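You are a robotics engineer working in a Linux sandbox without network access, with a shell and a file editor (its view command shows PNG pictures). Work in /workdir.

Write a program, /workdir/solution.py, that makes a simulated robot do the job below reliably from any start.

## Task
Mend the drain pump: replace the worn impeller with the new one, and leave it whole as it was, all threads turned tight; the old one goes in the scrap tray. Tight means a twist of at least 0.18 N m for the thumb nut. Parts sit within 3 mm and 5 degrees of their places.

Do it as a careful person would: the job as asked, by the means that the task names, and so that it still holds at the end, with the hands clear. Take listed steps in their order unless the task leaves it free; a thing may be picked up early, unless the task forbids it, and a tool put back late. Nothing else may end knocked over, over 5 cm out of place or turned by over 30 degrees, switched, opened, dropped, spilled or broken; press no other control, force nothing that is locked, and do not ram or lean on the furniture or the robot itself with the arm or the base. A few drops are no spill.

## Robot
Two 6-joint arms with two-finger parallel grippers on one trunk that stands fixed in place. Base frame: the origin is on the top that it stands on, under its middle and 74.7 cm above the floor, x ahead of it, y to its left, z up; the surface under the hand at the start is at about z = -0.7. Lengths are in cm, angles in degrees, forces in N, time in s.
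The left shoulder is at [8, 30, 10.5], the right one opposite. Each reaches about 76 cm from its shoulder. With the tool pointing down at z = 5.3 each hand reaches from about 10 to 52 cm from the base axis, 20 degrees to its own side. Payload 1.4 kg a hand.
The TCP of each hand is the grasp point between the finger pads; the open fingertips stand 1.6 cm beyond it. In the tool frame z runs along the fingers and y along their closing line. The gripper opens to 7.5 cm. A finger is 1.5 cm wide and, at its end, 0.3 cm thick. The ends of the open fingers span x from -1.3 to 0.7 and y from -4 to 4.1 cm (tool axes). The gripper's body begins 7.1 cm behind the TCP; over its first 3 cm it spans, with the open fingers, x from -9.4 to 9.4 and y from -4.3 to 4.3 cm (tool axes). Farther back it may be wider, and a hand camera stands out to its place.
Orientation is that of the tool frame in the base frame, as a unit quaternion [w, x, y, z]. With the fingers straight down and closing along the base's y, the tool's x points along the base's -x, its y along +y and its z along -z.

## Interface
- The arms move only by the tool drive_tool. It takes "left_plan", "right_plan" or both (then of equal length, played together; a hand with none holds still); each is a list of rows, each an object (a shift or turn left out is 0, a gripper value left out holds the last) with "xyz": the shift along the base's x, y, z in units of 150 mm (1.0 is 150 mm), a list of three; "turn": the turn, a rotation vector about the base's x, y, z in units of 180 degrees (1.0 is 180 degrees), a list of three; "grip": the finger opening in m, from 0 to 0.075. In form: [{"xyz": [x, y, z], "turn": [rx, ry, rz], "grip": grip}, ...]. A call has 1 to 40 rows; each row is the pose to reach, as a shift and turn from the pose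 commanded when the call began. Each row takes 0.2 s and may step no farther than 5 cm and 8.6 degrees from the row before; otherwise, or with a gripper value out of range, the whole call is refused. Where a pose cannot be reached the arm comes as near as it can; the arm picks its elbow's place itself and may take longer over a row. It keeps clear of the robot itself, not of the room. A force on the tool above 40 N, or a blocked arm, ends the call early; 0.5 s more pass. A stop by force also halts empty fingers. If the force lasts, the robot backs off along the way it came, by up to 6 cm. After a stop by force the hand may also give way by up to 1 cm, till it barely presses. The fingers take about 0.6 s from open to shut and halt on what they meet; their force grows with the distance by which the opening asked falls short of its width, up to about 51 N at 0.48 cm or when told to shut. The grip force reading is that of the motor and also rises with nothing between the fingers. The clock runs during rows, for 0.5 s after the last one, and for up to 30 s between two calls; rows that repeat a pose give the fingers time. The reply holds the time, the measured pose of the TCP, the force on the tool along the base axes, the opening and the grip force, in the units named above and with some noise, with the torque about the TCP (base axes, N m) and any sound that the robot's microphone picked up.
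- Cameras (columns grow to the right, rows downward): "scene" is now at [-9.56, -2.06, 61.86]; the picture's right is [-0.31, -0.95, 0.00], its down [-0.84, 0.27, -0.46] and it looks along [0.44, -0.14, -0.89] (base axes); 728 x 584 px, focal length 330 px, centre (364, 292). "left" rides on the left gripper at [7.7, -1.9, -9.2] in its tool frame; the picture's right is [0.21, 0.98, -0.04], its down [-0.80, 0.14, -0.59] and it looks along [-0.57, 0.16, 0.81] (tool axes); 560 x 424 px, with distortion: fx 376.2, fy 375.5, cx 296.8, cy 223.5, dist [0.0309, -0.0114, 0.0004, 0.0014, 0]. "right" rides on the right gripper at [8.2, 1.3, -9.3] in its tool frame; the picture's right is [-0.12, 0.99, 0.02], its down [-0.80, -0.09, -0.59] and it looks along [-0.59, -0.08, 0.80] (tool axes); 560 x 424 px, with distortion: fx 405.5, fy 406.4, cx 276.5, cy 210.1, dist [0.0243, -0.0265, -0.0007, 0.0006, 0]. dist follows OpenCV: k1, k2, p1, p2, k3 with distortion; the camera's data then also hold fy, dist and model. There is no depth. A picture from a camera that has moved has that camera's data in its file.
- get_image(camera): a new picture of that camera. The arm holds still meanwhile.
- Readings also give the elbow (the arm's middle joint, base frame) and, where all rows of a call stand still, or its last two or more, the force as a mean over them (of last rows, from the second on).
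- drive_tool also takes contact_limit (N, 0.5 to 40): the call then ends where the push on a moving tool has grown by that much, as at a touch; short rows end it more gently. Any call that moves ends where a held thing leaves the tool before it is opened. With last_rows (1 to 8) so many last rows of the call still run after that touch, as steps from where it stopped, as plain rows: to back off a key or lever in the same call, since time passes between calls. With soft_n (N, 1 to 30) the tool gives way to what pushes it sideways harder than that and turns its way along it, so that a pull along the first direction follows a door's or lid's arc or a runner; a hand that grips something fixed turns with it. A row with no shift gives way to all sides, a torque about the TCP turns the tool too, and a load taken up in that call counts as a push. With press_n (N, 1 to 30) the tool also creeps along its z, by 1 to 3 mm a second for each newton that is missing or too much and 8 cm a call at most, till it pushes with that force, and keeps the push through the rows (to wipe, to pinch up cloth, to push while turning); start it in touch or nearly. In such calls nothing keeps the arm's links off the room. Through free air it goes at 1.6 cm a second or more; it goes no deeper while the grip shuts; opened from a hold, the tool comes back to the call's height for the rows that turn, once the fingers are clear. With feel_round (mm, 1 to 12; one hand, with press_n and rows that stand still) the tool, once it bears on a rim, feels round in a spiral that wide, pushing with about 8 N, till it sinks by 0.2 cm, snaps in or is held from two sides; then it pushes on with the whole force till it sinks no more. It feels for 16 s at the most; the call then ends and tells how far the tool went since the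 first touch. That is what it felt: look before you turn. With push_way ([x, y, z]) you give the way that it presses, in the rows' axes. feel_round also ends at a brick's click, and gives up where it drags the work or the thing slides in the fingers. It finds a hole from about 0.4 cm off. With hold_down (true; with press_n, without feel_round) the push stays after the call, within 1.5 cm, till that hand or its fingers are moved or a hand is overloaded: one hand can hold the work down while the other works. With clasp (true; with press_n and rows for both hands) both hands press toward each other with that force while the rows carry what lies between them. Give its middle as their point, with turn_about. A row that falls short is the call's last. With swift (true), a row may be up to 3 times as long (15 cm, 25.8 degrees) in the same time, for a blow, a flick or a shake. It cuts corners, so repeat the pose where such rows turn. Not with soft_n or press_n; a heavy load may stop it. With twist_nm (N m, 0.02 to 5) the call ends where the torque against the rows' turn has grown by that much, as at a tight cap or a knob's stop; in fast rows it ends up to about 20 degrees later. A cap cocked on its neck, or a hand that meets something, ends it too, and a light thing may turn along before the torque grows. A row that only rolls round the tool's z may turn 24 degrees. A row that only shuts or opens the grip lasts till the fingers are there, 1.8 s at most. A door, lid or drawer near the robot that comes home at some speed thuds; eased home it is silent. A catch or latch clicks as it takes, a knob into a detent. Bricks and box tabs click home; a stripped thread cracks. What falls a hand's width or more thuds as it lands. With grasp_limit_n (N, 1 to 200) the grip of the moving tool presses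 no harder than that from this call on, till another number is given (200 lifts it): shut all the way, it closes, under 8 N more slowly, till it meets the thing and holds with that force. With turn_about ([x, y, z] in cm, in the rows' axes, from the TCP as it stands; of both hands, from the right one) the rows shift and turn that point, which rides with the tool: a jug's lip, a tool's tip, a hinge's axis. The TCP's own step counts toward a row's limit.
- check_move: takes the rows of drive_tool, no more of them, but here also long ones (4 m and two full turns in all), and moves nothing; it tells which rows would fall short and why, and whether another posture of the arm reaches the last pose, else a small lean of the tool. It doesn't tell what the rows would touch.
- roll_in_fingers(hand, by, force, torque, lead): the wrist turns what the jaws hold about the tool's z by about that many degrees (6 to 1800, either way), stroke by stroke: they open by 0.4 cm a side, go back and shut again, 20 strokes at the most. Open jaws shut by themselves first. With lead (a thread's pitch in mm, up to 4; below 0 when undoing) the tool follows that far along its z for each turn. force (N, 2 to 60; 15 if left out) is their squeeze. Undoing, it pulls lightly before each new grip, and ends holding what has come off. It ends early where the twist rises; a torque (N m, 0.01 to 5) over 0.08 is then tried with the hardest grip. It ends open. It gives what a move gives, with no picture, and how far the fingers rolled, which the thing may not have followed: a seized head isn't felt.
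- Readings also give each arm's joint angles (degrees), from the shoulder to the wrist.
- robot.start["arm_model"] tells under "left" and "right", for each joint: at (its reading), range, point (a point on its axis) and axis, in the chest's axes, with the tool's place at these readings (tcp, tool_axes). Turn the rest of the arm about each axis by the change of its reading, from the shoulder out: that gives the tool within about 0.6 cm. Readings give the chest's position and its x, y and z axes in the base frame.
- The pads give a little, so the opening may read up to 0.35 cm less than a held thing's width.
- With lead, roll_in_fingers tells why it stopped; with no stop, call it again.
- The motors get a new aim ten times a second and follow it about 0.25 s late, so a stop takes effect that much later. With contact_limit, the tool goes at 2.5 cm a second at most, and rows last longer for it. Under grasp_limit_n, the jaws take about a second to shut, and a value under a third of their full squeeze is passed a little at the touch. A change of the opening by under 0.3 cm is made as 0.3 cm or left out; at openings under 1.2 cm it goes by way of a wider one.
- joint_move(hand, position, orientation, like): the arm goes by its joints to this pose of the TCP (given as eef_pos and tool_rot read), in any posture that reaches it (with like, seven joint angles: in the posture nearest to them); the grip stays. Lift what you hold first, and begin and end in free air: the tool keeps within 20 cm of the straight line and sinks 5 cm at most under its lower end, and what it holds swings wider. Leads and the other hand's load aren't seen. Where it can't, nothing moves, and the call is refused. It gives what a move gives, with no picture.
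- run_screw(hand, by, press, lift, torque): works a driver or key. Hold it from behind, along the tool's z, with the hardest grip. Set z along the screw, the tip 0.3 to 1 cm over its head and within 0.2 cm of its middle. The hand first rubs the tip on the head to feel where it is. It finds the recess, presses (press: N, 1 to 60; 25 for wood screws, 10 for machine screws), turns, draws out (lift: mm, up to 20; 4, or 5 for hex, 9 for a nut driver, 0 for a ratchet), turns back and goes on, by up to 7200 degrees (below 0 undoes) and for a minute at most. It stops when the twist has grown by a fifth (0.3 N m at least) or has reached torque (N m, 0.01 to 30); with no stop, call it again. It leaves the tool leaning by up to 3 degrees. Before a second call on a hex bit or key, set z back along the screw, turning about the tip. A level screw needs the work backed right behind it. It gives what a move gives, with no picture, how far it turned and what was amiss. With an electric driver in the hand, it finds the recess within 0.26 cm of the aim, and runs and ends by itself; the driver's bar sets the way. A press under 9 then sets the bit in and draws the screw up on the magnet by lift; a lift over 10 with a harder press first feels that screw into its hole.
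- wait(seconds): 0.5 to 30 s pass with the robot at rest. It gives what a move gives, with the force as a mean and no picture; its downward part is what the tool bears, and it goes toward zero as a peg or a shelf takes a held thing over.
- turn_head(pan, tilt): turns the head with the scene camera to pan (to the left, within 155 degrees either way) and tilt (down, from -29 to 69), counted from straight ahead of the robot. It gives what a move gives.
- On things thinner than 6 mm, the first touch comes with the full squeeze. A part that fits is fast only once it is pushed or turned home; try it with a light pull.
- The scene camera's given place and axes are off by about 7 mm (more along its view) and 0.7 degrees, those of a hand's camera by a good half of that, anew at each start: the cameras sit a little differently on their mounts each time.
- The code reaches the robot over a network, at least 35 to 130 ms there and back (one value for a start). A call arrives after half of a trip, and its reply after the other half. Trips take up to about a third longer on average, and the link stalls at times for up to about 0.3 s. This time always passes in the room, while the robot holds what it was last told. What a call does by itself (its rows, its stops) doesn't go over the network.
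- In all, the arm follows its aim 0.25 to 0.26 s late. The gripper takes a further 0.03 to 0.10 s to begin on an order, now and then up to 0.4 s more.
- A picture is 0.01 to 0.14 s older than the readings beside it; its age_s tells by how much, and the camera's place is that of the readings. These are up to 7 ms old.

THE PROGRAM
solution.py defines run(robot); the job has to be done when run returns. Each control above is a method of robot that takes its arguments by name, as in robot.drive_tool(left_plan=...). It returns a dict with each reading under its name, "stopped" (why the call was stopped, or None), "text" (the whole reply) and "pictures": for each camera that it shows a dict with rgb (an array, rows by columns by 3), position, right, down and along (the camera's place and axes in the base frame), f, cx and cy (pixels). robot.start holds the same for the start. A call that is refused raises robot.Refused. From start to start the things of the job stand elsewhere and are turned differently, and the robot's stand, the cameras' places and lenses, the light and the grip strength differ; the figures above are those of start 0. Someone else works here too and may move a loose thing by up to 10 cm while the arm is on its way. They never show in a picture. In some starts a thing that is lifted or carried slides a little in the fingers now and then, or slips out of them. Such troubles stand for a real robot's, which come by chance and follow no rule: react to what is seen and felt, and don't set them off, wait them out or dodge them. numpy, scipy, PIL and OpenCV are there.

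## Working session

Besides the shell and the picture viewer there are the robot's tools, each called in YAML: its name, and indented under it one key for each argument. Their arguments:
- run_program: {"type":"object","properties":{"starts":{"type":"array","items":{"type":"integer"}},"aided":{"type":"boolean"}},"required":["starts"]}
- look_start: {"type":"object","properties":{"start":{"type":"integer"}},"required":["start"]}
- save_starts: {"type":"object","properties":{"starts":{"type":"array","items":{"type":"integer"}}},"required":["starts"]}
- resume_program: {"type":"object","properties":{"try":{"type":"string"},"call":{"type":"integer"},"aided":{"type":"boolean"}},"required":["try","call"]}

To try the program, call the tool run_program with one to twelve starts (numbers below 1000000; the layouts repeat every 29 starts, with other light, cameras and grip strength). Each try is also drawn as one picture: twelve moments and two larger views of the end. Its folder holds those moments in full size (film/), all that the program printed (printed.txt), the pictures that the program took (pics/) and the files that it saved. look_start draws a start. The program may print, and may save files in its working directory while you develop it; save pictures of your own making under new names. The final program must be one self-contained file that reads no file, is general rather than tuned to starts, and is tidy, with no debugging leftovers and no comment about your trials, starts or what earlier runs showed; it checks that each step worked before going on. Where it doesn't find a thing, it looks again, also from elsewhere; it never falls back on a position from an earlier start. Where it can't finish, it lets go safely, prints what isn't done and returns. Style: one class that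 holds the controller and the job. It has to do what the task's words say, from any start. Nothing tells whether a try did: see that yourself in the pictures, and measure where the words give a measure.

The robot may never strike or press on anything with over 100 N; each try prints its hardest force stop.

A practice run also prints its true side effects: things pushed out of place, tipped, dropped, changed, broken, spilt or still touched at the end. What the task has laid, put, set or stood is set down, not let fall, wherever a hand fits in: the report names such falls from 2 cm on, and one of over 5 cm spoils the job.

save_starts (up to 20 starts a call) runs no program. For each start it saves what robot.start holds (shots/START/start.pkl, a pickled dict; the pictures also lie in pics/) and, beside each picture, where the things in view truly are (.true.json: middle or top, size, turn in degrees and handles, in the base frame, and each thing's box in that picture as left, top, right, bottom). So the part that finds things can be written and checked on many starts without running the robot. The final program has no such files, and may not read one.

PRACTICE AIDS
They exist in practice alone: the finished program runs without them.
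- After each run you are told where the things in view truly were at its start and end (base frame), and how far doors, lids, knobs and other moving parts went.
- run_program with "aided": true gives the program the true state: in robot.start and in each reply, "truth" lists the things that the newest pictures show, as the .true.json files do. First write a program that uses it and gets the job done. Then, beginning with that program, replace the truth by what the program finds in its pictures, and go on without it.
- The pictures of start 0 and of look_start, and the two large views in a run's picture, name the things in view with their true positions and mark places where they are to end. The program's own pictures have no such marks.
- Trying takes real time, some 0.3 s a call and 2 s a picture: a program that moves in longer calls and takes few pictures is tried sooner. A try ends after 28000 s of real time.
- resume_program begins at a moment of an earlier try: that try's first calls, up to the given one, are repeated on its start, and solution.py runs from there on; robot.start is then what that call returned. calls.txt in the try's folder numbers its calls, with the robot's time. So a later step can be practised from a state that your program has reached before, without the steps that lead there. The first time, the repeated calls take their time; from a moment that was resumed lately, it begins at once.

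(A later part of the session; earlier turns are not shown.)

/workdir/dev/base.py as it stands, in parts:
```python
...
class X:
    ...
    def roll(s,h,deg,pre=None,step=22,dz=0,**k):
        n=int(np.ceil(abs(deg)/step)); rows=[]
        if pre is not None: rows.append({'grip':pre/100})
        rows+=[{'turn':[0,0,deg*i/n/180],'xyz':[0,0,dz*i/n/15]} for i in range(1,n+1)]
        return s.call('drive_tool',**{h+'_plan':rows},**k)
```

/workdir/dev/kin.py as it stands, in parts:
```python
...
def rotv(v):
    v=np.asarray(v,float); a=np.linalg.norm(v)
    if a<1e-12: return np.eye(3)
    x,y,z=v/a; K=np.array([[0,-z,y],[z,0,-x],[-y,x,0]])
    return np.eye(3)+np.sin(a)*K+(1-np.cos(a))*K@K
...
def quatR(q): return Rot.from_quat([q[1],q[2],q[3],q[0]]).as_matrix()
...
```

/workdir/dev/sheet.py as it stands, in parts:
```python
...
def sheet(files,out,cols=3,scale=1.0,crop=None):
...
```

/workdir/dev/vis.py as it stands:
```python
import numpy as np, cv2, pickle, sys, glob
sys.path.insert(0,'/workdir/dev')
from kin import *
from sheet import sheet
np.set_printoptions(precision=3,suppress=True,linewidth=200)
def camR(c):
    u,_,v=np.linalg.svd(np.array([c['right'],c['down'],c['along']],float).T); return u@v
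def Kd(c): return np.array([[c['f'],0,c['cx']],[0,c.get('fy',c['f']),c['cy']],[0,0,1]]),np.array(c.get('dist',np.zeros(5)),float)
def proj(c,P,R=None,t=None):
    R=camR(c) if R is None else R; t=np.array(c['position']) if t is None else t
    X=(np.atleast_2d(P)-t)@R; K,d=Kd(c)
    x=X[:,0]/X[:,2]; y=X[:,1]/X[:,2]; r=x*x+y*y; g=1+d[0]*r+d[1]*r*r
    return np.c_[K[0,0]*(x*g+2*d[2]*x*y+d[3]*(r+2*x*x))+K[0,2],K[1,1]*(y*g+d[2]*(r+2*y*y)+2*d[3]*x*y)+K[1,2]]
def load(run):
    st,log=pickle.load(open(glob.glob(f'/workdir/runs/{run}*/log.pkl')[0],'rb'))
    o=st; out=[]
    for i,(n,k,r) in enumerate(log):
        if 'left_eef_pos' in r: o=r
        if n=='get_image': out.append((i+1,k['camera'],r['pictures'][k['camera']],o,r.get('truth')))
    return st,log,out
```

resume_program:
  try: "008_start29"
  call: 137
  aided: true

```text
start 29: the program ran to its end; ended at 321 s after 87 calls; force stops 0; side effects: dp bar is still touched; picture: runs/011_start29/film.png
truly, at the start (base frame, cm): new impeller middle [18.8, 7.9, 0.5], turned -106.0 degrees; pump housing middle [17.3, -5.0, 8.1], turned -97.0 degrees; clamp bar middle [18.8, -5.2, 8.8], turned -97.0 degrees; thumb nut middle [19.4, -0.1, 9.6], turned 3.0 degrees; thumb nut middle [18.3, -10.2, 9.6], turned -112.0 degrees; scrap top [21.8, -32.7, -0.3], turned -82.0 degrees; scrap tray middle [21.8, -32.7, 0.8], turned -82.0 degrees; dust filter middle [35.2, -37.6, 0.2], turned -97.0 degrees; leaflet middle [44.2, -4.7, 13.6], turned -94.0 degrees; trim sleeve middle [-3.0, -38.2, 2.2], turned -97.0 degrees
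truly, at the end (base frame, cm): new impeller middle [18.8, 7.9, 0.5], turned -106.0 degrees; pump housing middle [17.3, -5.1, 8.1], turned -97.0 degrees; clamp bar middle [18.8, -4.9, 11.5], turned -100.0 degrees; thumb nut middle [22.3, -34.8, 0.6], turned -6.0 degrees; thumb nut middle [29.2, -23.8, 0.2], turned -110.0 degrees; scrap top [21.8, -32.7, -0.3], turned -82.0 degrees; leaflet middle [45.2, -4.8, 13.6], turned -92.0 degrees; scrap tray middle [21.8, -32.7, 0.8], turned -82.0 degrees; dust filter middle [35.2, -37.6, 0.2], turned -97.0 degrees; trim sleeve middle [-3.0, -38.2, 2.2], turned -97.0 degrees
```

resume_program:
  try: "008_start29"
  call: 167
  aided: true

```text
start 29: the program ran to its end; ended at 319 s after 82 calls; force stops 0; side effects: dp housing is still touched; picture: runs/012_start29/film.png
truly, at the start (base frame, cm): new impeller middle [18.8, 7.9, 0.5], turned -106.0 degrees; pump housing middle [17.3, -5.0, 8.1], turned -97.0 degrees; clamp bar middle [18.8, -5.2, 8.8], turned -97.0 degrees; thumb nut middle [19.4, -0.1, 9.6], turned 3.0 degrees; thumb nut middle [18.3, -10.2, 9.6], turned -112.0 degrees; scrap top [21.8, -32.7, -0.3], turned -82.0 degrees; scrap tray middle [21.8, -32.7, 0.8], turned -82.0 degrees; dust filter middle [35.2, -37.6, 0.2], turned -97.0 degrees; leaflet middle [44.2, -4.7, 13.6], turned -94.0 degrees; trim sleeve middle [-3.0, -38.2, 2.2], turned -97.0 degrees
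truly, at the end (base frame, cm): new impeller middle [18.8, 7.9, 0.5], turned -106.0 degrees; pump housing middle [17.3, -5.0, 8.1], turned -97.0 degrees; clamp bar middle [19.2, -19.0, -0.1], turned 171.0 degrees; thumb nut middle [22.3, -34.8, 0.6], turned -6.0 degrees; thumb nut middle [29.2, -23.8, 0.2], turned -110.0 degrees; scrap top [21.8, -32.7, -0.3], turned -82.0 degrees; leaflet middle [45.2, -4.8, 13.6], turned -92.0 degrees; scrap tray middle [21.8, -32.7, 0.8], turned -82.0 degrees; dust filter middle [35.2, -37.6, 0.2], turned -97.0 degrees; trim sleeve middle [-3.0, -38.2, 2.2], turned -97.0 degrees
```

resume_program:
  try: "008_start29"
  call: 206
  aided: true

```text
start 29: the program ran to its end; ended at 345 s after 75 calls; force stops 0; side effects: dp clip is still touched; picture: runs/013_start29/film.png
truly, at the start (base frame, cm): new impeller middle [18.8, 7.9, 0.5], turned -106.0 degrees; pump housing middle [17.3, -5.0, 8.1], turned -97.0 degrees; clamp bar middle [18.8, -5.2, 8.8], turned -97.0 degrees; thumb nut middle [19.4, -0.1, 9.6], turned 3.0 degrees; thumb nut middle [18.3, -10.2, 9.6], turned -112.0 degrees; scrap top [21.8, -32.7, -0.3], turned -82.0 degrees; scrap tray middle [21.8, -32.7, 0.8], turned -82.0 degrees; dust filter middle [35.2, -37.6, 0.2], turned -97.0 degrees; leaflet middle [44.2, -4.7, 13.6], turned -94.0 degrees; trim sleeve middle [-3.0, -38.2, 2.2], turned -97.0 degrees
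truly, at the end (base frame, cm): new impeller middle [18.8, 7.9, 0.5], turned -106.0 degrees; pump housing middle [6.4, -15.1, 2.3], turned -96.0 degrees; clamp bar middle [19.2, -19.0, -0.1], turned 171.0 degrees; shaft clip middle [18.8, -5.2, 8.3], turned -99.0 degrees; thumb nut middle [22.3, -34.8, 0.6], turned -6.0 degrees; thumb nut middle [29.2, -23.8, 0.2], turned -110.0 degrees; worn impeller middle [18.8, -5.2, 6.4], turned -97.0 degrees; scrap top [21.8, -32.7, -0.3], turned -82.0 degrees; leaflet middle [45.2, -4.8, 13.6], turned -92.0 degrees; scrap tray middle [21.8, -32.7, 0.8], turned -82.0 degrees; dust filter middle [35.2, -37.6, 0.2], turned -97.0 degrees; trim sleeve middle [-3.0, -38.2, 2.2], turned -97.0 degrees
```

resume_program:
  try: "008_start29"
  call: 246
  aided: true

```text
start 29: the program ran to its end; ended at 387 s after 80 calls; force stops 0; side effects: dp worn is still touched; picture: runs/014_start29/film.png
truly, at the start (base frame, cm): new impeller middle [18.8, 7.9, 0.5], turned -106.0 degrees; pump housing middle [17.3, -5.0, 8.1], turned -97.0 degrees; clamp bar middle [18.8, -5.2, 8.8], turned -97.0 degrees; thumb nut middle [19.4, -0.1, 9.6], turned 3.0 degrees; thumb nut middle [18.3, -10.2, 9.6], turned -112.0 degrees; scrap top [21.8, -32.7, -0.3], turned -82.0 degrees; scrap tray middle [21.8, -32.7, 0.8], turned -82.0 degrees; dust filter middle [35.2, -37.6, 0.2], turned -97.0 degrees; leaflet middle [44.2, -4.7, 13.6], turned -94.0 degrees; trim sleeve middle [-3.0, -38.2, 2.2], turned -97.0 degrees
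truly, at the end (base frame, cm): new impeller middle [18.8, 7.9, 0.5], turned -106.0 degrees; pump housing middle [6.4, -15.1, 2.3], turned -96.0 degrees; clamp bar middle [19.2, -19.0, -0.1], turned 171.0 degrees; shaft clip middle [29.2, -28.6, 0.0], turned -101.0 degrees; thumb nut middle [22.3, -34.8, 0.6], turned -6.0 degrees; thumb nut middle [29.2, -23.8, 0.2], turned -110.0 degrees; worn impeller middle [18.8, -5.2, 6.4], turned -103.0 degrees; scrap top [21.8, -32.7, -0.3], turned -82.0 degrees; leaflet middle [45.2, -4.8, 13.6], turned -92.0 degrees; scrap tray middle [21.8, -32.7, 0.8], turned -82.0 degrees; dust filter middle [35.2, -37.6, 0.2], turned -97.0 degrees; trim sleeve middle [-3.0, -38.2, 2.2], turned -97.0 degrees
```

```bash
cd /workdir; for d in runs/01[0-4]*; do echo $d; cat $d/out.txt | cut -c1-150; done
```

```text
runs/010_start29
nut offset [0, 0]
   above [-0.2  0.2 14. ] [0.1, 0.8, -0.5] 2.29 None [] [([19.4, -0.1, 9.6], 0, 3.0), ([18.2, -10.1, 11.4], 0, -58.0)]
   down [ 0.1 -0.1 10.6] [1.7, 0.1, 4.1] 2.29 None [] [([19.4, -0.1, 9.6], 0, 3.0), ([18.2, -10.2, 11.0], 0, -58.0)]
   spiral [ 0.2 -0.8  4. ] [0.2, 0.0, -0.7] 2.29 None [] [([19.4, -0.1, 9.6], 0, 3.0), ([18.2, -10.2, 10.4], 1, -58.0)]
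   up [-0.4 -0.4 17.3] [-2.0, -1.4, -2.0] 2.29 None [] [([19.4, -0.1, 9.6], 0, 3.0), ([18.2, -10.1, 11.7], 0, -58.0)]
nut offset [0, 0.1]
   above [ 0.   0.8 12.3] [-0.4, -1.4, -0.7] 2.29 None [] [([19.4, -0.1, 9.6], 0, 3.0), ([18.2, -10.1, 11.2], 0, -58.0)]
   down [-0.1  0.6 10.6] [0.9, 0.2, 2.9] 2.29 None [] [([19.4, -0.1, 9.6], 0, 3.0), ([18.2, -10.1, 11.1], 1, -58.0)]
   spiral [0.  0.1 3.9] [0.2, 0.0, 0.1] 2.29 None [] [([19.4, -0.1, 9.6], 0, 3.0), ([18.2, -10.2, 10.4], 1, -58.0)]
   up [ 0.5  2.2 18. ] [0.0, -1.1, -1.0] 2.29 None [] [([19.4, -0.1, 9.6], 0, 3.0), ([18.3, -9.9, 11.7], 0, -58.0)]
nut offset [0.1, 0]
   above [ 1.2 -0.3 13.4] [-0.1, 0.9, 0.3] 2.29 None [] [([19.4, -0.1, 9.6], 0, 3.0), ([18.3, -10.1, 11.3], 0, -58.0)]
   down [ 0.6 -0.7  5.8] [0.8, 1.2, 0.8] 2.29 None [] [([19.4, -0.1, 9.6], 0, 3.0), ([18.2, -10.2, 10.5], 0, -58.0)]
   up [ 0.3 -0.9 18. ] [0.2, -0.1, -1.2] 2.29 None [] [([19.4, -0.1, 9.6], 0, 3.0), ([18.2, -10.2, 11.7], 0, -58.0)]
nut offset [0, -0.2]
   above [ 1.  -1.  13.6] [-0.7, 0.9, 0.2] 2.29 None [] [([19.4, -0.1, 9.6], 0, 3.0), ([18.2, -10.2, 11.3], 0, -58.0)]
   down [ 0.4 -0.5  5.5] [0.6, 0.1, 1.2] 2.29 None [] [([19.4, -0.1, 9.6], 0, 3.0), ([18.2, -10.2, 10.5], 0, -58.0)]
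   up [ 0.6 -1.  17.8] [-1.0, 0.5, -0.7] 2.29 None [] [([19.4, -0.1, 9.6], 0, 3.0), ([18.3, -10.2, 11.7], 0, -58.0)]
nut offset [-0.2, 0]
   above [-2.1  0.  13.5] [0.5, -1.2, -0.3] 2.29 None [] [([19.4, -0.1, 9.6], 0, 3.0), ([18.0, -10.1, 11.3], 0, -58.0)]
   down [-1.8  0.8 12.2] [0.3, 1.3, 7.1] 2.29 None [] [([19.4, -0.1, 9.6], 0, 3.0), ([18.0, -10.1, 11.2], 0, -58.0)]
   spiral [-2.1  0.7 12.2] [-0.4, 0.0, 5.6] 2.29 None [] [([19.4, -0.1, 9.6], 0, 3.0), ([18.0, -10.1, 11.2], 0, -58.0)]
   up [-1.5  1.9 20.3] [-1.6, -2.3, -1.3] 2.29 None [] [([19.4, -0.1, 9.6], 0, 3.0), ([18.1, -9.9, 12.0], 0, -58.0)]
nut offset [0, 0.3]
   above [ 0.3  3.1 12.7] [-0.7, 0.7, 1.2] 2.29 None [] [([19.4, -0.1, 9.6], 0, 3.0), ([18.2, -9.8, 11.3], 0, -58.0)]
   down [ 0.1  3.6 12.1] [0.5, 1.4, 7.6] 2.29 None [] [([19.4, -0.1, 9.6], 0, 3.0), ([18.2, -9.8, 11.2], 1, -58.0)]
   spiral [-0.8  3.7 12.1] [0.5, 0.2, 7.8] 2.29 None [] [([19.4, -0.1, 9.6], 0, 3.0), ([18.1, -9.8, 11.2], 1, -58.0)]
   up [-0.3  3.5 17.4] [-1.2, -1.0, -0.9] 2.29 None [] [([19.4, -0.1, 9.6], 0, 3.0), ([18.2, -9.8, 11.7], 0, -58.0)]
nut offset [0.3, 0]
   above [ 2.7  0.  12.5] [0.5, 0.6, 1.5] 2.29 None [] [([19.4, -0.1, 9.6], 0, 3.0), ([18.4, -10.1, 11.3], 0, -58.0)]
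   down [ 1.8 -1.1  5.1] [1.1, 1.0, 0.4] 2.29 None [] [([19.4, -0.1, 9.6], 0, 3.0), ([18.3, -10.2, 10.5], 1, -57.0)]
   up [ 2.5 -0.7 17.7] [-1.5, -2.5, -1.2] 2.29 None [] [([19.4, -0.1, 9.6], 0, 3.0), ([18.4, -10.1, 11.7], 0, -57.0)]
   above [-0.1 -0.3 14.1] [1.7, 2.3, 1.3] 2.29 None [] [([19.4, -0.1, 9.6], 0, 3.0), ([18.2, -10.2, 11.4], 0, -58.0)]
   down [ 0.2 -0.1 10.6] [0.6, 0.7, 3.3] 2.29 None [] [([19.4, -0.1, 9.6], 0, 3.0), ([18.2, -10.2, 11.1], 0, -58.0)]
   seat [ 0.1 -0.7  1.5] [0.2, -0.4, 0.2] 2.29 None [] [([19.4, -0.1, 9.6], 0, 3.0), ([18.3, -10.2, 10.1], 0, -57.0)]
   press [ 0.  -0.3  1.2] [1.5, 0.2, 5.0] 2.29 None [] [([19.4, -0.1, 9.6], 0, 3.0), ([18.3, -10.2, 10.1], 0, -57.0)]
   press [-0.1 -0.3  1.1] [2.8, 2.1, 10.6] 2.29 None [] [([19.4, -0.1, 9.6], 0, 3.0), ([18.3, -10.2, 10.1], 0, -57.0)]
   press [ 0.4 -0.6  1. ] [2.3, 0.7, 11.6] 2.29 None [] [([19.4, -0.1, 9.6], 0, 3.0), ([18.3, -10.2, 10.1], 0, -57.0)]
   press [ 0.1 -0.4  0.8] [1.2, 1.4, 13.8] 2.29 None [] [([19.4, -0.1, 9.6], 0, 3.0), ([18.3, -10.2, 10.1], 0, -57.0)]
   press [ 0.1 -0.4  0.7] [1.8, 1.1, 17.0] 2.29 None [] [([19.4, -0.1, 9.6], 0, 3.0), ([18.3, -10.2, 10.1], 0, -57.0)]
   press [-0.2 -0.5  0.4] [2.4, 1.3, 19.4] 2.29 None [] [([19.4, -0.1, 9.6], 0, 3.0), ([18.3, -10.2, 10.1], 0, -57.0)]
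runs/011_start29
bar offset [0, 0]
   above [-0.2 -0.3 31.7] [0.7, -0.4, -0.7] 4.07 None [] [([18.7, -5.1, 11.9], 1, -99.0)]
   down [ 0.1  0.9 20.9] [-0.1, 2.5, 4.1] 4.07 None [] [([18.7, -5.1, 10.9], 1, -99.0)]
   spiral [-1.  -0.2 19.4] [-0.4, -0.1, 2.0] 4.07 None [] [([18.7, -5.2, 10.7], 3, -99.0)]
   up [-0.5  0.6 35.8] [0.3, 0.2, -0.7] 4.07 None [] [([18.7, -5.0, 12.4], 2, -99.0)]
bar offset [0, 0.1]
   above [ 0.2  1.4 32.5] [1.0, -1.5, -1.6] 4.07 None [] [([18.8, -4.9, 12.0], 3, -99.0)]
   down [-0.6  0.8 19.1] [0.5, 0.6, 1.4] 4.07 None [] [([18.7, -5.1, 10.7], 3, -99.0)]
   spiral [-0.7  0.  19.2] [-0.4, -0.1, 0.9] 4.07 None [] [([18.7, -5.1, 10.7], 3, -99.0)]
   up [-0.1  0.5 39.3] [-1.1, -1.6, -2.3] 4.07 None [] [([18.7, -5.0, 12.7], 3, -99.0)]
bar offset [0.1, 0]
   above [ 0.8  0.2 32.8] [-0.2, -2.2, -2.2] 4.07 None [] [([18.9, -5.0, 12.0], 3, -99.0)]
   down [ 1.2  0.2 23.1] [0.8, 2.4, 5.1] 4.07 None [] [([18.8, -5.1, 11.1], 2, -99.0)]
   spiral [ 1.2  1.2 22.5] [0.2, 0.5, 2.0] 4.07 None [] [([18.9, -5.0, 11.1], 2, -100.0)]
   up [ 1.2 -0.2 39.3] [-0.4, -0.9, -2.1] 4.07 None [] [([18.9, -5.1, 12.7], 3, -100.0)]
bar offset [0, -0.2]
   above [-0.4 -2.  32. ] [-0.1, 1.6, -1.8] 4.07 None [] [([18.8, -5.3, 12.0], 3, -100.0)]
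   down [ 0.8 -0.7 22.7] [0.4, 2.0, 4.4] 4.07 None [] [([18.8, -5.2, 11.1], 2, -100.0)]
   spiral [ 1.2 -1.3 21.8] [0.0, -0.3, 2.3] 4.07 None [] [([18.9, -5.3, 11.0], 1, -100.0)]
   up [ 0.3 -3.4 37.9] [0.0, 0.0, -1.7] 4.07 None [] [([18.8, -5.4, 12.5], 2, -100.0)]
bar offset [-0.2, 0]
   above [-2.   0.1 30.8] [0.0, 0.3, -0.6] 4.07 None [] [([18.6, -5.1, 11.9], 2, -100.0)]
   down [-1.4  1.5 28.7] [-0.5, 2.0, 8.5] 4.07 None [] [([18.6, -5.0, 11.7], 0, -99.0)]
   spiral [-1.1  1.2 28.5] [-0.7, -0.3, 6.9] 4.07 None [] [([18.7, -5.0, 11.7], 0, -100.0)]
   up [-0.8  1.1 36.8] [-0.9, -0.7, -1.6] 4.07 None [] [([18.7, -5.0, 12.4], 2, -99.0)]
bar offset [0, 0.3]
   above [ 0.1  2.8 31.5] [0.6, 0.1, -1.1] 4.07 None [] [([18.8, -4.8, 11.9], 2, -99.0)]
   down [-0.4  2.5 28.4] [1.3, 3.5, 11.6] 4.07 None [] [([18.7, -4.9, 11.7], 1, -99.0)]
   spiral [-0.4  2.1 28.5] [-0.1, 0.4, 7.8] 4.07 None [] [([18.7, -4.9, 11.7], 0, -100.0)]
   up [-0.2  1.6 35.9] [-0.3, -1.4, -2.4] 4.07 None [] [([18.8, -4.9, 12.4], 2, -99.0)]
bar offset [0.3, 0]
   above [ 3.  -0.2 31.7] [1.5, 2.8, 1.0] 4.07 None [] [([19.1, -5.1, 11.9], 2, -99.0)]
   down [ 3.4 -0.4 28.6] [1.3, 2.2, 9.9] 4.07 None [] [([19.1, -5.1, 11.7], 1, -99.0)]
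   spiral [ 2.9 -0.5 28.5] [-0.8, -0.2, 8.0] 4.07 None [] [([19.1, -5.2, 11.7], 0, -100.0)]
   up [ 2.8 -1.  36.9] [-0.9, -1.6, -2.0] 4.07 None [] [([19.0, -5.1, 12.5], 2, -100.0)]
   above [ 0.5  0.4 32.2] [-1.1, -1.1, -1.7] 4.07 None [] [([18.8, -5.0, 12.0], 2, -99.0)]
   down [ 0.4  1.3 28.5] [0.4, 2.0, 8.9] 4.07 None [] [([18.8, -5.0, 11.7], 1, -99.0)]
   seat [ 0.4  1.2 27.5] [-0.1, 3.2, 18.6] 4.07 None [] [([18.8, -5.0, 11.7], 2, -100.0)]
   press [ 0.2  1.2 26.4] [-0.1, 2.7, 19.3] 4.07 None [] [([18.8, -5.0, 11.6], 4, -100.0)]
   press [ 0.7  1.4 25.4] [-0.1, 2.7, 20.5] 4.07 None [] [([18.8, -5.0, 11.5], 7, -100.0)]
   press [ 0.4  1.6 25.2] [-1.5, 1.9, 23.4] 4.07 None [] [([18.8, -4.9, 11.5], 7, -100.0)]
   press [-0.2  0.1 23.4] [-0.1, 1.8, 26.8] 4.07 None [] [([18.8, -4.9, 11.5], 7, -100.0)]
   press [-0.2  0.1 23.2] [-1.0, 1.4, 27.8] 4.07 None [] [([18.8, -4.9, 11.5], 7, -100.0)]
   press [-0.2  0.6 21.4] [-0.9, 0.6, 29.0] 4.07 None [] [([18.8, -4.9, 11.5], 7, -100.0)]
runs/012_start29
hous offset [0, 0]
   above [ 0.2 -0.2  8.4] [0.1, -0.8, -1.0] 2.77 None [] [([17.4, -5.0, 8.9], 0, -97.0)]
   down [-0.6  0.1  0.7] [0.4, 0.5, 0.2] 2.77 None [] [([17.3, -5.0, 8.1], 0, -97.0)]
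   up [ 0.1  0.1 14.5] [-1.1, -1.3, -1.0] 2.77 None [] [([17.4, -5.0, 9.5], 1, -97.0)]
hous offset [0, 0.1]
   above [0.1 1.  8.8] [2.5, 2.6, 0.4] 2.77 None [] [([17.4, -4.9, 8.9], 0, -97.0)]
   down [-1.   0.5  0.2] [0.9, 1.8, 2.2] 2.77 None [] [([17.3, -5.0, 8.1], 1, -97.0)]
   up [-1.5  0.5 11.7] [-0.8, -1.0, -2.6] 2.77 None [] [([17.3, -5.0, 9.2], 1, -97.0)]
hous offset [0.1, 0]
   above [ 1.1 -0.4  8.7] [0.2, -0.6, -1.2] 2.77 None [] [([17.5, -5.0, 8.9], 1, -97.0)]
   down [1.1 0.4 2.6] [0.6, 1.1, 0.6] 2.77 None [] [([17.5, -5.0, 8.3], 0, -97.0)]
   spiral [ 0.1 -0.1  0.3] [-0.4, -0.4, -1.1] 2.77 None [] [([17.3, -5.0, 8.1], 1, -97.0)]
   up [-0.1  0.4 13.6] [-0.6, -0.5, -0.5] 2.77 None [] [([17.4, -4.9, 9.4], 1, -97.0)]
hous offset [0, -0.2]
   above [ 0.2 -2.3  8.9] [-0.6, -0.8, -0.8] 2.77 None [] [([17.3, -5.2, 8.9], 1, -97.0)]
   down [ 1.3 -1.5  3.4] [0.4, 0.4, -0.7] 2.77 None [] [([17.4, -5.1, 8.4], 1, -97.0)]
   spiral [ 1.1 -0.6  2. ] [-1.3, 1.4, 0.4] 2.77 None [] [([17.4, -5.0, 8.3], 1, -97.0)]
   up [ 0.2 -1.7 15. ] [0.0, -0.1, -1.0] 2.77 None [] [([17.4, -5.1, 9.6], 1, -97.0)]
hous offset [-0.2, 0]
   above [-2.3  0.2  8.9] [-0.6, 0.1, -0.2] 2.77 None [] [([17.1, -5.0, 9.0], 1, -97.0)]
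   down [-1.5  0.7  1. ] [-0.2, 0.5, 0.3] 2.77 None [] [([17.3, -5.0, 8.2], 1, -97.0)]
   up [-2.3 -1.5 12.6] [-1.2, 0.9, -1.3] 2.77 None [] [([17.2, -5.1, 9.3], 1, -97.0)]
hous offset [0, 0.3]
   above [0.3 2.9 8.7] [0.7, -0.6, -1.3] 2.77 None [] [([17.4, -4.7, 9.0], 1, -97.0)]
   down [-0.7  1.8  4.4] [1.4, 0.4, 0.8] 2.77 None [] [([17.3, -4.9, 8.5], 1, -97.0)]
   spiral [-0.5  1.4  0.9] [-0.5, -1.6, -0.6] 2.77 None [] [([17.3, -4.9, 8.2], 1, -97.0)]
   up [ 0.6  3.5 15. ] [-0.4, -0.9, -1.3] 2.77 None [] [([17.4, -4.6, 9.6], 1, -97.0)]
hous offset [0.3, 0]
   above [ 3.2 -0.1  9.6] [0.1, 1.0, 0.1] 2.77 None [] [([17.6, -5.0, 9.0], 1, -97.0)]
   down [2.7 0.3 3.3] [0.6, 0.8, 1.5] 2.77 None [] [([17.6, -5.0, 8.4], 1, -97.0)]
   spiral [1.9 0.4 0.8] [0.3, 0.3, 0.6] 2.77 None [] [([17.4, -5.0, 8.2], 2, -97.0)]
   up [ 2.4  0.5 13.5] [0.1, 0.9, -1.5] 2.77 None [] [([17.6, -4.9, 9.4], 1, -97.0)]
   above [-0.4  0.   9.1] [-0.7, -0.6, -1.6] 2.77 None [] [([17.4, -5.0, 9.0], 1, -97.0)]
   down [-0.2  0.9  3.1] [0.4, 0.8, 0.0] 2.77 None [] [([17.3, -4.9, 8.4], 1, -97.0)]
   seat [-0.4  0.4  2.4] [0.6, 0.3, -0.1] 2.77 None [] [([17.3, -5.0, 8.3], 1, -97.0)]
   press [-0.6  0.4  0.3] [1.0, 1.3, 2.1] 2.77 None [] [([17.3, -5.0, 8.1], 1, -97.0)]
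   press [-0.6  0.6  0.1] [0.7, 2.1, 5.9] 2.77 None [] [([17.3, -5.0, 8.1], 1, -97.0)]
   press [-0.3  0.2 -0.3] [0.7, 1.1, 8.2] 2.77 None [] [([17.3, -5.0, 8.1], 1, -97.0)]
   press [-1.2  0.3 -0.4] [0.2, 1.2, 8.4] 2.77 None [] [([17.3, -5.0, 8.1], 1, -97.0)]
   press [-1.1  0.3 -0.6] [0.7, 1.9, 12.7] 2.77 None [] [([17.3, -5.0, 8.1], 1, -97.0)]
   press [-1.3  0.2 -0.7] [0.1, 2.4, 14.6] 2.77 None [] [([17.3, -5.0, 8.1], 1, -97.0)]
runs/013_start29
clip offset [0, 0]
   above [ 0.2  0.1 11.9] [-0.8, 0.5, 0.0] 1.33 None [] []
   down [-0.3  0.4  3.2] [0.3, -0.2, 0.4] 1.33 None [] [([18.8, -5.2, 8.6], 1, -98.0)]
   up [-0.4  0.1 16.1] [0.4, 0.0, -0.5] 1.33 None [] [([18.8, -5.2, 9.8], 1, -98.0)]
clip offset [0, 0.1]
   above [ 0.1  0.7 11.2] [0.4, -0.7, -0.1] 1.33 None [] [([18.8, -5.2, 9.4], 1, -98.0)]
   down [0.7 0.5 3.6] [-0.7, -0.1, 0.8] 1.33 None [] [([18.9, -5.2, 8.6], 1, -98.0)]
   up [ 0.7  0.5 15.2] [-1.1, -0.4, -1.4] 1.33 None [] [([18.9, -5.2, 9.8], 0, -98.0)]
clip offset [0.1, 0]
   above [ 1.1 -0.3 10.1] [0.1, 0.5, 0.4] 1.33 None [] [([18.9, -5.3, 9.3], 1, -98.0)]
   down [0.5 0.2 3.7] [1.5, -0.4, 0.6] 1.33 None [] [([18.9, -5.2, 8.6], 0, -98.0)]
   up [ 0.1  0.3 14.2] [-0.4, -0.7, -0.7] 1.33 None [] [([18.9, -5.2, 9.7], 0, -98.0)]
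clip offset [0, -0.2]
   above [-0.3 -2.1 11.3] [0.5, 2.4, 1.1] 1.33 None [] [([18.7, -5.4, 9.4], 0, -98.0)]
   down [-0.1 -2.3  7.4] [0.5, 1.3, 4.8] 1.33 None [] [([18.8, -5.4, 9.0], 0, -98.0)]
   spiral [ 0.  -3.1  7.5] [0.0, 0.4, 1.9] 1.33 None [] [([18.9, -5.6, 9.0], 1, -98.0)]
   up [ 0.  -3.5 18. ] [0.1, -0.7, -0.9] 1.33 None [] [([18.8, -5.6, 10.1], 1, -98.0)]
clip offset [-0.2, 0]
   above [-2.1  0.1  9.8] [-0.7, -0.8, -0.9] 1.33 None [] [([18.7, -5.3, 9.2], 0, -98.0)]
   down [-1.2  1.5  5.6] [0.7, -0.4, -0.3] 1.33 None [] [([18.8, -5.1, 8.8], 1, -98.0)]
   spiral [-0.6  1.1  1.3] [0.0, 0.1, 0.6] 1.33 None [] [([18.8, -5.1, 8.4], 1, -98.0)]
   up [-0.9  1.  13.6] [-0.9, -1.8, -1.1] 1.33 None [] [([18.8, -5.1, 9.6], 1, -98.0)]
clip offset [0, 0.3]
   above [ 0.2  3.2 10.8] [1.2, -0.8, 0.3] 1.33 None [] [([18.9, -4.9, 9.3], 1, -98.0)]
   down [-0.3  2.1  6. ] [-0.5, 0.4, 1.3] 1.33 None [] [([18.8, -5.1, 8.9], 1, -98.0)]
   spiral [-1.   1.5  1.5] [0.0, 0.8, 0.7] 1.33 None [] [([18.8, -5.1, 8.4], 1, -98.0)]
   up [-0.3  2.  12.9] [-0.2, 0.5, -1.1] 1.33 None [] [([18.9, -5.1, 9.5], 1, -98.0)]
clip offset [0.3, 0]
   above [ 2.4 -0.4 11.1] [1.1, 1.6, 0.3] 1.33 None [] [([19.1, -5.3, 9.4], 1, -98.0)]
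   down [3.2 0.1 7.5] [0.1, 1.2, 4.3] 1.33 None [] [([19.1, -5.2, 9.0], 1, -98.0)]
   spiral [2.7 0.  7.4] [-1.1, -1.3, 2.2] 1.33 None [] [([19.1, -5.3, 9.0], 1, -98.0)]
   up [ 2.1 -1.3 17.3] [-0.2, -0.4, -1.0] 1.33 None [] [([19.1, -5.3, 10.0], 0, -98.0)]
   above [-0.1 -0.1 10.8] [1.4, 0.2, 1.5] 1.33 None [] [([18.9, -5.3, 9.3], 0, -98.0)]
   down [-0.2  0.5  2.6] [-0.1, 0.1, 0.1] 1.33 None [] [([18.9, -5.2, 8.5], 1, -98.0)]
   seat [-0.5  0.6  1.4] [-0.3, -0.6, 2.1] 1.33 None [] [([18.9, -5.2, 8.4], 1, -98.0)]
   press [-0.4  0.8  1.1] [0.5, 0.8, 6.3] 1.33 None [] [([18.9, -5.2, 8.4], 1, -98.0)]
   press [-0.4  0.8  1. ] [1.8, 1.1, 8.4] 1.33 None [] [([18.8, -5.2, 8.4], 1, -98.0)]
   press [-0.8  1.  -0.6] [1.6, -0.9, 11.2] 1.33 None ['heard: snap'] [([18.8, -5.2, 8.3], 1, -98.0)]
   press [-1.   1.  -0.8] [1.6, -1.0, 13.6] 1.33 None [] [([18.8, -5.2, 8.3], 1, -98.0)]
   press [-0.8  0.6 -0.8] [2.7, 0.2, 14.5] 1.33 None [] [([18.8, -5.2, 8.3], 2, -99.0)]
   press [-1.1  0.8 -1.1] [2.0, -0.8, 17.1] 1.33 None [] [([18.8, -5.2, 8.3], 2, -99.0)]
runs/014_start29
worn offset [0, 0]
   above [ 0.5  0.9 35.3] [0.3, 0.1, -0.6] 1.41 None [] [([18.9, -5.1, 10.0], 1, -102.0)]
   down [ 0.2  0.6 27.8] [0.0, 1.0, -0.1] 1.41 None [] [([18.8, -5.2, 9.3], 1, -102.0)]
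   up [-0.5 -1.4 39.4] [0.0, -1.5, -0.8] 1.41 None [] [([18.7, -5.3, 10.4], 1, -102.0)]
worn offset [0, 0.1]
   above [-0.2  0.9 34.7] [0.5, 0.2, 0.5] 1.41 None [] [([18.8, -5.2, 10.0], 1, -102.0)]
   down [-0.5  0.7 26.4] [-0.5, 0.3, 0.5] 1.41 None [] [([18.8, -5.2, 9.1], 1, -102.0)]
   up [-0.6  0.6 39.4] [-0.6, -0.9, -1.0] 1.41 None [] [([18.8, -5.2, 10.4], 1, -102.0)]
worn offset [0.1, 0]
   above [ 0.9  0.1 33.6] [-2.2, -2.2, -0.8] 1.41 None [] [([18.8, -5.2, 9.9], 1, -102.0)]
   down [ 1.6  0.7 25.9] [-0.1, -0.5, 0.1] 1.41 None [] [([18.9, -5.2, 9.1], 1, -102.0)]
   up [ 1.6  0.3 38.6] [-0.7, -2.2, -1.4] 1.41 None [] [([18.9, -5.1, 10.3], 1, -102.0)]
worn offset [0, -0.2]
   above [ 0.1 -2.2 35.1] [1.0, 1.3, 0.3] 1.41 None [] [([18.7, -5.4, 10.0], 1, -102.0)]
   down [ 1.2 -0.8 28.5] [0.8, 0.9, 0.5] 1.41 None [] [([18.9, -5.2, 9.4], 1, -102.0)]
   spiral [ 0.6 -0.4 26.9] [0.0, 1.0, 0.3] 1.41 None [] [([18.8, -5.2, 9.2], 1, -102.0)]
   up [-0.9 -2.2 41.5] [-0.3, -0.2, -0.9] 1.41 None [] [([18.7, -5.4, 10.6], 1, -102.0)]
worn offset [-0.2, 0]
   above [-2.2  0.  33.7] [0.2, 0.0, 0.4] 1.41 None [] [([18.6, -5.2, 9.8], 1, -102.0)]
   down [-2.2  0.1 30.3] [0.6, 0.7, 6.7] 1.41 None [] [([18.6, -5.2, 9.5], 1, -102.0)]
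   spiral [-3.3  1.  30.2] [0.0, 0.1, 3.8] 1.41 None [] [([18.5, -5.2, 9.5], 1, -102.0)]
   up [-3.6 -0.1 39.1] [0.0, -2.2, 0.3] 1.41 None [] [([18.4, -5.2, 10.4], 1, -102.0)]
worn offset [0, 0.3]
   above [-0.2  3.1 35.5] [-1.3, -0.7, 0.1] 1.41 None [] [([18.7, -4.9, 10.0], 1, -102.0)]
   down [ 0.4  4.5 30.3] [-0.4, -0.9, 1.0] 1.41 None [] [([18.8, -4.7, 9.5], 1, -102.0)]
   spiral [ 1.3  4.4 30.5] [0.7, -0.1, 2.3] 1.41 None [] [([18.9, -4.8, 9.5], 0, -102.0)]
   up [ 0.7  3.  41.2] [0.1, -0.7, -0.1] 1.41 None [] [([18.8, -4.9, 10.6], 1, -102.0)]
worn offset [0.3, 0]
   above [ 3.  -0.1 33.7] [-1.0, -0.7, -0.4] 1.41 None [] [([19.0, -5.2, 9.9], 1, -102.0)]
   down [ 4.1  2.4 30.2] [0.1, 0.8, 4.6] 1.41 None [] [([19.2, -5.0, 9.5], 0, -102.0)]
   spiral [ 3.8  2.4 30.2] [0.8, 0.5, 3.1] 1.41 None [] [([19.1, -5.0, 9.5], 1, -103.0)]
   up [ 4.   2.4 40.4] [-0.4, -1.2, -0.3] 1.41 None [] [([19.2, -4.9, 10.5], 1, -103.0)]
   above [-0.1 -0.1 34.5] [0.8, 0.2, 0.4] 1.41 None [] [([18.8, -5.2, 9.9], 1, -103.0)]
   down [ 0.4  0.2 26.9] [0.1, 0.9, 2.2] 1.41 None [] [([18.8, -5.2, 9.2], 1, -103.0)]
   seat [0.1 0.5 3.6] [-0.6, -0.2, 0.1] 1.41 None [] [([18.8, -5.2, 6.8], 1, -103.0)]
   press [-0.3  0.8 -1. ] [0.0, 0.9, 1.6] 1.41 None [] [([18.8, -5.2, 6.4], 1, -103.0)]
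   press [-0.4  1.  -1.2] [1.1, 0.4, 6.1] 1.41 None [] [([18.8, -5.2, 6.4], 1, -103.0)]
   press [-0.4  1.  -1.4] [1.9, 0.9, 11.0] 1.41 None [] [([18.8, -5.2, 6.4], 0, -103.0)]
   press [-0.4  0.9 -1.4] [1.5, 1.0, 10.4] 1.41 None [] [([18.8, -5.2, 6.4], 1, -103.0)]
   press [-0.5  0.6 -1.7] [1.1, 0.7, 13.0] 1.41 None [] [([18.8, -5.2, 6.4], 1, -103.0)]
   press [-0.6  0.6 -1.9] [2.5, 0.4, 15.8] 1.41 None [] [([18.8, -5.2, 6.4], 1, -103.0)]
```

```bash
cd /workdir
cat > tmp/fing.py <<'E'
import sys; sys.path.insert(0,'dev')
from eng import *
from scipy.optimize import least_squares
V=[]
def add(c,o,h,grp):
    p=np.array(o[h+'_eef_pos']);R=quatR(o[h+'_tool_rot'])
    V.append(dict(c=c,g=o[h+'_finger_gap']/2,R=R.T@camR(c),t=R.T@(c['position']-p),grp=grp,im=cv2.GaussianBlur(np.sqrt(c['rgb'].astype(np.float32).max(2)),(0,0),.6)))
for s in range(40):
    d=pickle.load(open(f'shots/{s}/start.pkl','rb'))
    for h in('left','right'): add(d['pictures'][h],d,h,2*s+(h=='right'))
for run,grp in(('008_start29',59),('008_start58',80),('008_start0',1)):
    st,log,pics=load(run)
    for k,cam,c,o,t in pics:
        if cam=='right' and 2.5<o['right_finger_gap']<6 and o['right_finger_force']<1 and k%2: add(c,o,'right',grp)
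N=81; X=np.zeros((N,6)); piv=np.array([0,0,-1.])
# outline: base, shoulder, kink, tip outer, tip inner, far tip, far1, far2
M=np.array([[1.5,2.4,-6.5],[1.2,2.2,-5],[.45,.6,-.9],[.1,.25,1.6],[.1,0,1.6],[-.7,0,1.6],[-2,0,-.5],[-3.3,0.1,-2.2],[-5,.2,-4]])
NS=[5,12,10,2,3,6,6,6]
def pose(v,x): r=rotv(x[3:]); return r@v['R'],v['t']+x[:3]
def pts(M,g):
    P=[];T=[]
    for a,b,n in zip(M[:-1],M[1:],NS):
        u=(np.arange(n)+.7)/(n+.4); P.append(a+u[:,None]*(b-a)); T.append(np.tile(b-a,(n,1)))
    P=np.vstack(P)+[0,g,0];T=np.vstack(T); return np.vstack([P,P*[1,-1,1]]),np.vstack([T,-T*[1,-1,1]])
def meas(v,L,sig):
    P,T=pts(M,v['g']); R,t=pose(v,X[v['grp']]); uv=proj(v['c'],P,R,t); tg=proj(v['c'],P+.001*T,R,t)-uv; tg/=np.linalg.norm(tg,axis=1)[:,None]; nm=np.c_[-tg[:,1],tg[:,0]]
    s=np.arange(-L-1,L+1.01,.5); pr=0
    for k in(-1,0,1): pr=pr+cv2.remap(v['im'],((uv+k*tg)[:,None]+s[None,:,None]*nm[:,None]).astype(np.float32),None,cv2.INTER_LINEAR,borderMode=cv2.BORDER_REPLICATE)/3
    pr=pr**2
    g=pr[:,2:]-pr[:,:-2]; s=s[1:-1]; pk=np.zeros_like(g,bool); pk[:,1:-1]=(g[:,1:-1]>=g[:,2:])&(g[:,1:-1]>g[:,:-2])
    ins=np.roll(pr[:,1:-1],5,1); ins[:,:5]=ins[:,5:6]
    sc=np.where(pk&(g>6)&(ins<70),np.sqrt(abs(g))*np.exp(-.5*(s/sig)**2),0); j=np.clip(sc.argmax(1),1,len(s)-2); i=np.arange(len(j))
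    a,b,c=g[i,j-1],g[i,j],g[i,j+1]; off=s[j]+.25*(a-c)/np.minimum(a-2*b+c,-1e-6)
    ok=(sc[i,j]>0)&(uv[:,0]>3)&(uv[:,0]<556)&(uv[:,1]<420)
    return uv+np.where(ok,off,0)[:,None]*nm,nm,ok*1.
free=[(0,0),(0,1),(1,0),(1,1),(1,2),(2,0),(2,1),(2,2),(3,1),(5,0),(6,0),(6,1),(7,0),(7,1),(8,0),(8,1)]
B=[]
for i,j in free: e=np.zeros_like(M); e[i,j]=1; B.append(e)
e=np.zeros_like(M); e[[3,4],0]=1; B.append(e); e=np.zeros_like(M); e[[3,4,5],2]=1; B.append(e);e=np.zeros_like(M); e[[4,5],1]=1; B.append(e)
B=np.array(B); PR=np.diag([1/.25**2]*3+[1/.006**2]*3)
for L,sig in[(30,20)]*4+[(20,10)]*4+[(10,5)]*4+[(6,3)]*4+[(4,1.5)]*6+[(3,.8)]*6:
    H=np.eye(len(B))*3; g=np.zeros(len(B)); acc={}; rs=[]
    for v in V:
        q,nm,w=meas(v,L,max(sig,1.5)); x=X[v['grp']]
        f=lambda M,x:((proj(v['c'],pts(M,v['g'])[0],*pose(v,x))-q)*nm).sum(1)
        r=f(M,x); Jc=np.array([(f(M,x+e*1e-4)-r)*1e4 for e in np.eye(6)]).T; Jp=np.array([(f(M+b*1e-4,x)-r)*1e4 for b in B]).T
        ww=w/(1+(r/sig*2)**2)/sig**2; rs.append(np.where(w>0,r,np.nan))
        a=acc.setdefault(v['grp'],[PR.copy(),np.zeros((6,len(B))),PR@x]); a[0]+=(Jc.T*ww)@Jc; a[1]+=(Jc.T*ww)@Jp; a[2]=a[2]+(Jc.T*ww)@r
        H+=(Jp.T*ww)@Jp; g+=(Jp.T*ww)@r
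    for k,(A,Bm,b) in acc.items(): Ai=np.linalg.inv(A); H-=Bm.T@Ai@Bm; g-=Bm.T@Ai@b
    d=-np.linalg.solve(H,g); M=M+np.tensordot(d,B,1)
    for k,(A,Bm,b) in acc.items(): X[k]-=np.linalg.solve(A,b+Bm@d)
print(M); print(X.mean(0),X.std(0)); print(np.nanmedian(abs(np.array(rs)))); print(np.nanmedian(rs,0).round(1)); print(X[[1,59,80]])
print(np.sqrt(np.diag(np.linalg.inv(acc[3][0]))),np.sqrt(np.diag(np.linalg.inv(acc[59][0]))))
print(X[0:80:2].mean(0),X[1:80:2].mean(0))
ims=[]
for v in V[2:80:11]+V[-1:]:
    im=(255*(v['c']['rgb']/255.)**.6).astype(np.uint8)
    for u in proj(v['c'],pts(M,v['g'])[0],*pose(v,X[v['grp']])): cv2.circle(im,tuple(np.round(u).astype(int).tolist()),1,(0,255,0),-1)
    ims.append(im[100:])
sheet(ims,'tmp/s.png',3,1)
pickle.dump((M,X),open('tmp/fing.pkl','wb'))
E
time python tmp/fing.py
```

```text
[[-0.199  3.007 -6.5  ]
 [ 0.509  2.341 -4.95 ]
 [ 0.518  0.768 -1.213]
 [ 0.509  0.291  1.499]
 [ 0.509  0.007  1.499]
 [-0.647  0.007  1.499]
 [-2.399  0.04  -0.5  ]
 [-3.976  0.162 -2.2  ]
 [-5.607  0.271 -4.   ]]
[-0.    -0.046 -0.067 -0.    -0.     0.   ] [0.37  0.275 0.343 0.004 0.004 0.004]
0.11581359058618479
[-0.7 -0.4 -0.2 -0.3 -1.3  0.2 -0.  -0.  -0.  -0.  -0.  -0.  -0.  -0.  -0.   0.   0.  -0.   0.   0.   0.  -0.   0.   0.   0.   0.   0.  -0.3  0.6  0.   0.   0.   0.2  0.1 -0.1 -0.3 -0.4  0.   0.2
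  0.2  0.1  0.   0.  -0.  -0.1 -0.  -0.  -0.   0.   0.   0.6  1.2  0.   0.   0.1  0.2 -0.  -0.  -0.  -0.  -0.  -0.  -0.  -0.   0.   0.  -0.  -0.   0.   0.   0.   0.  -0.  -0.  -0.  -0.  -0.  -0.3
  0.6  0.  -0.  -0.   0.2  0.1 -0.1 -0.3 -0.4 -0.   0.2  0.1  0.1  0.   0.  -0.  -0.1 -0.  -0.  -0.   0.   0. ]
[[ 0.444 -0.091 -0.517 -0.    -0.007  0.003]
 [ 0.296 -0.255  0.142  0.002 -0.    -0.003]
 [-0.042 -0.344  0.008  0.002 -0.001  0.005]]
[0.02  0.046 0.026 0.002 0.002 0.003] [0.009 0.012 0.015 0.001 0.001 0.001]
[ 0.012 -0.041 -0.153 -0.001 -0.     0.001] [-0.011 -0.044  0.016  0.    -0.001 -0.   ]
real	0m18.241s
user	0m17.514s
sys	0m0.525s
```

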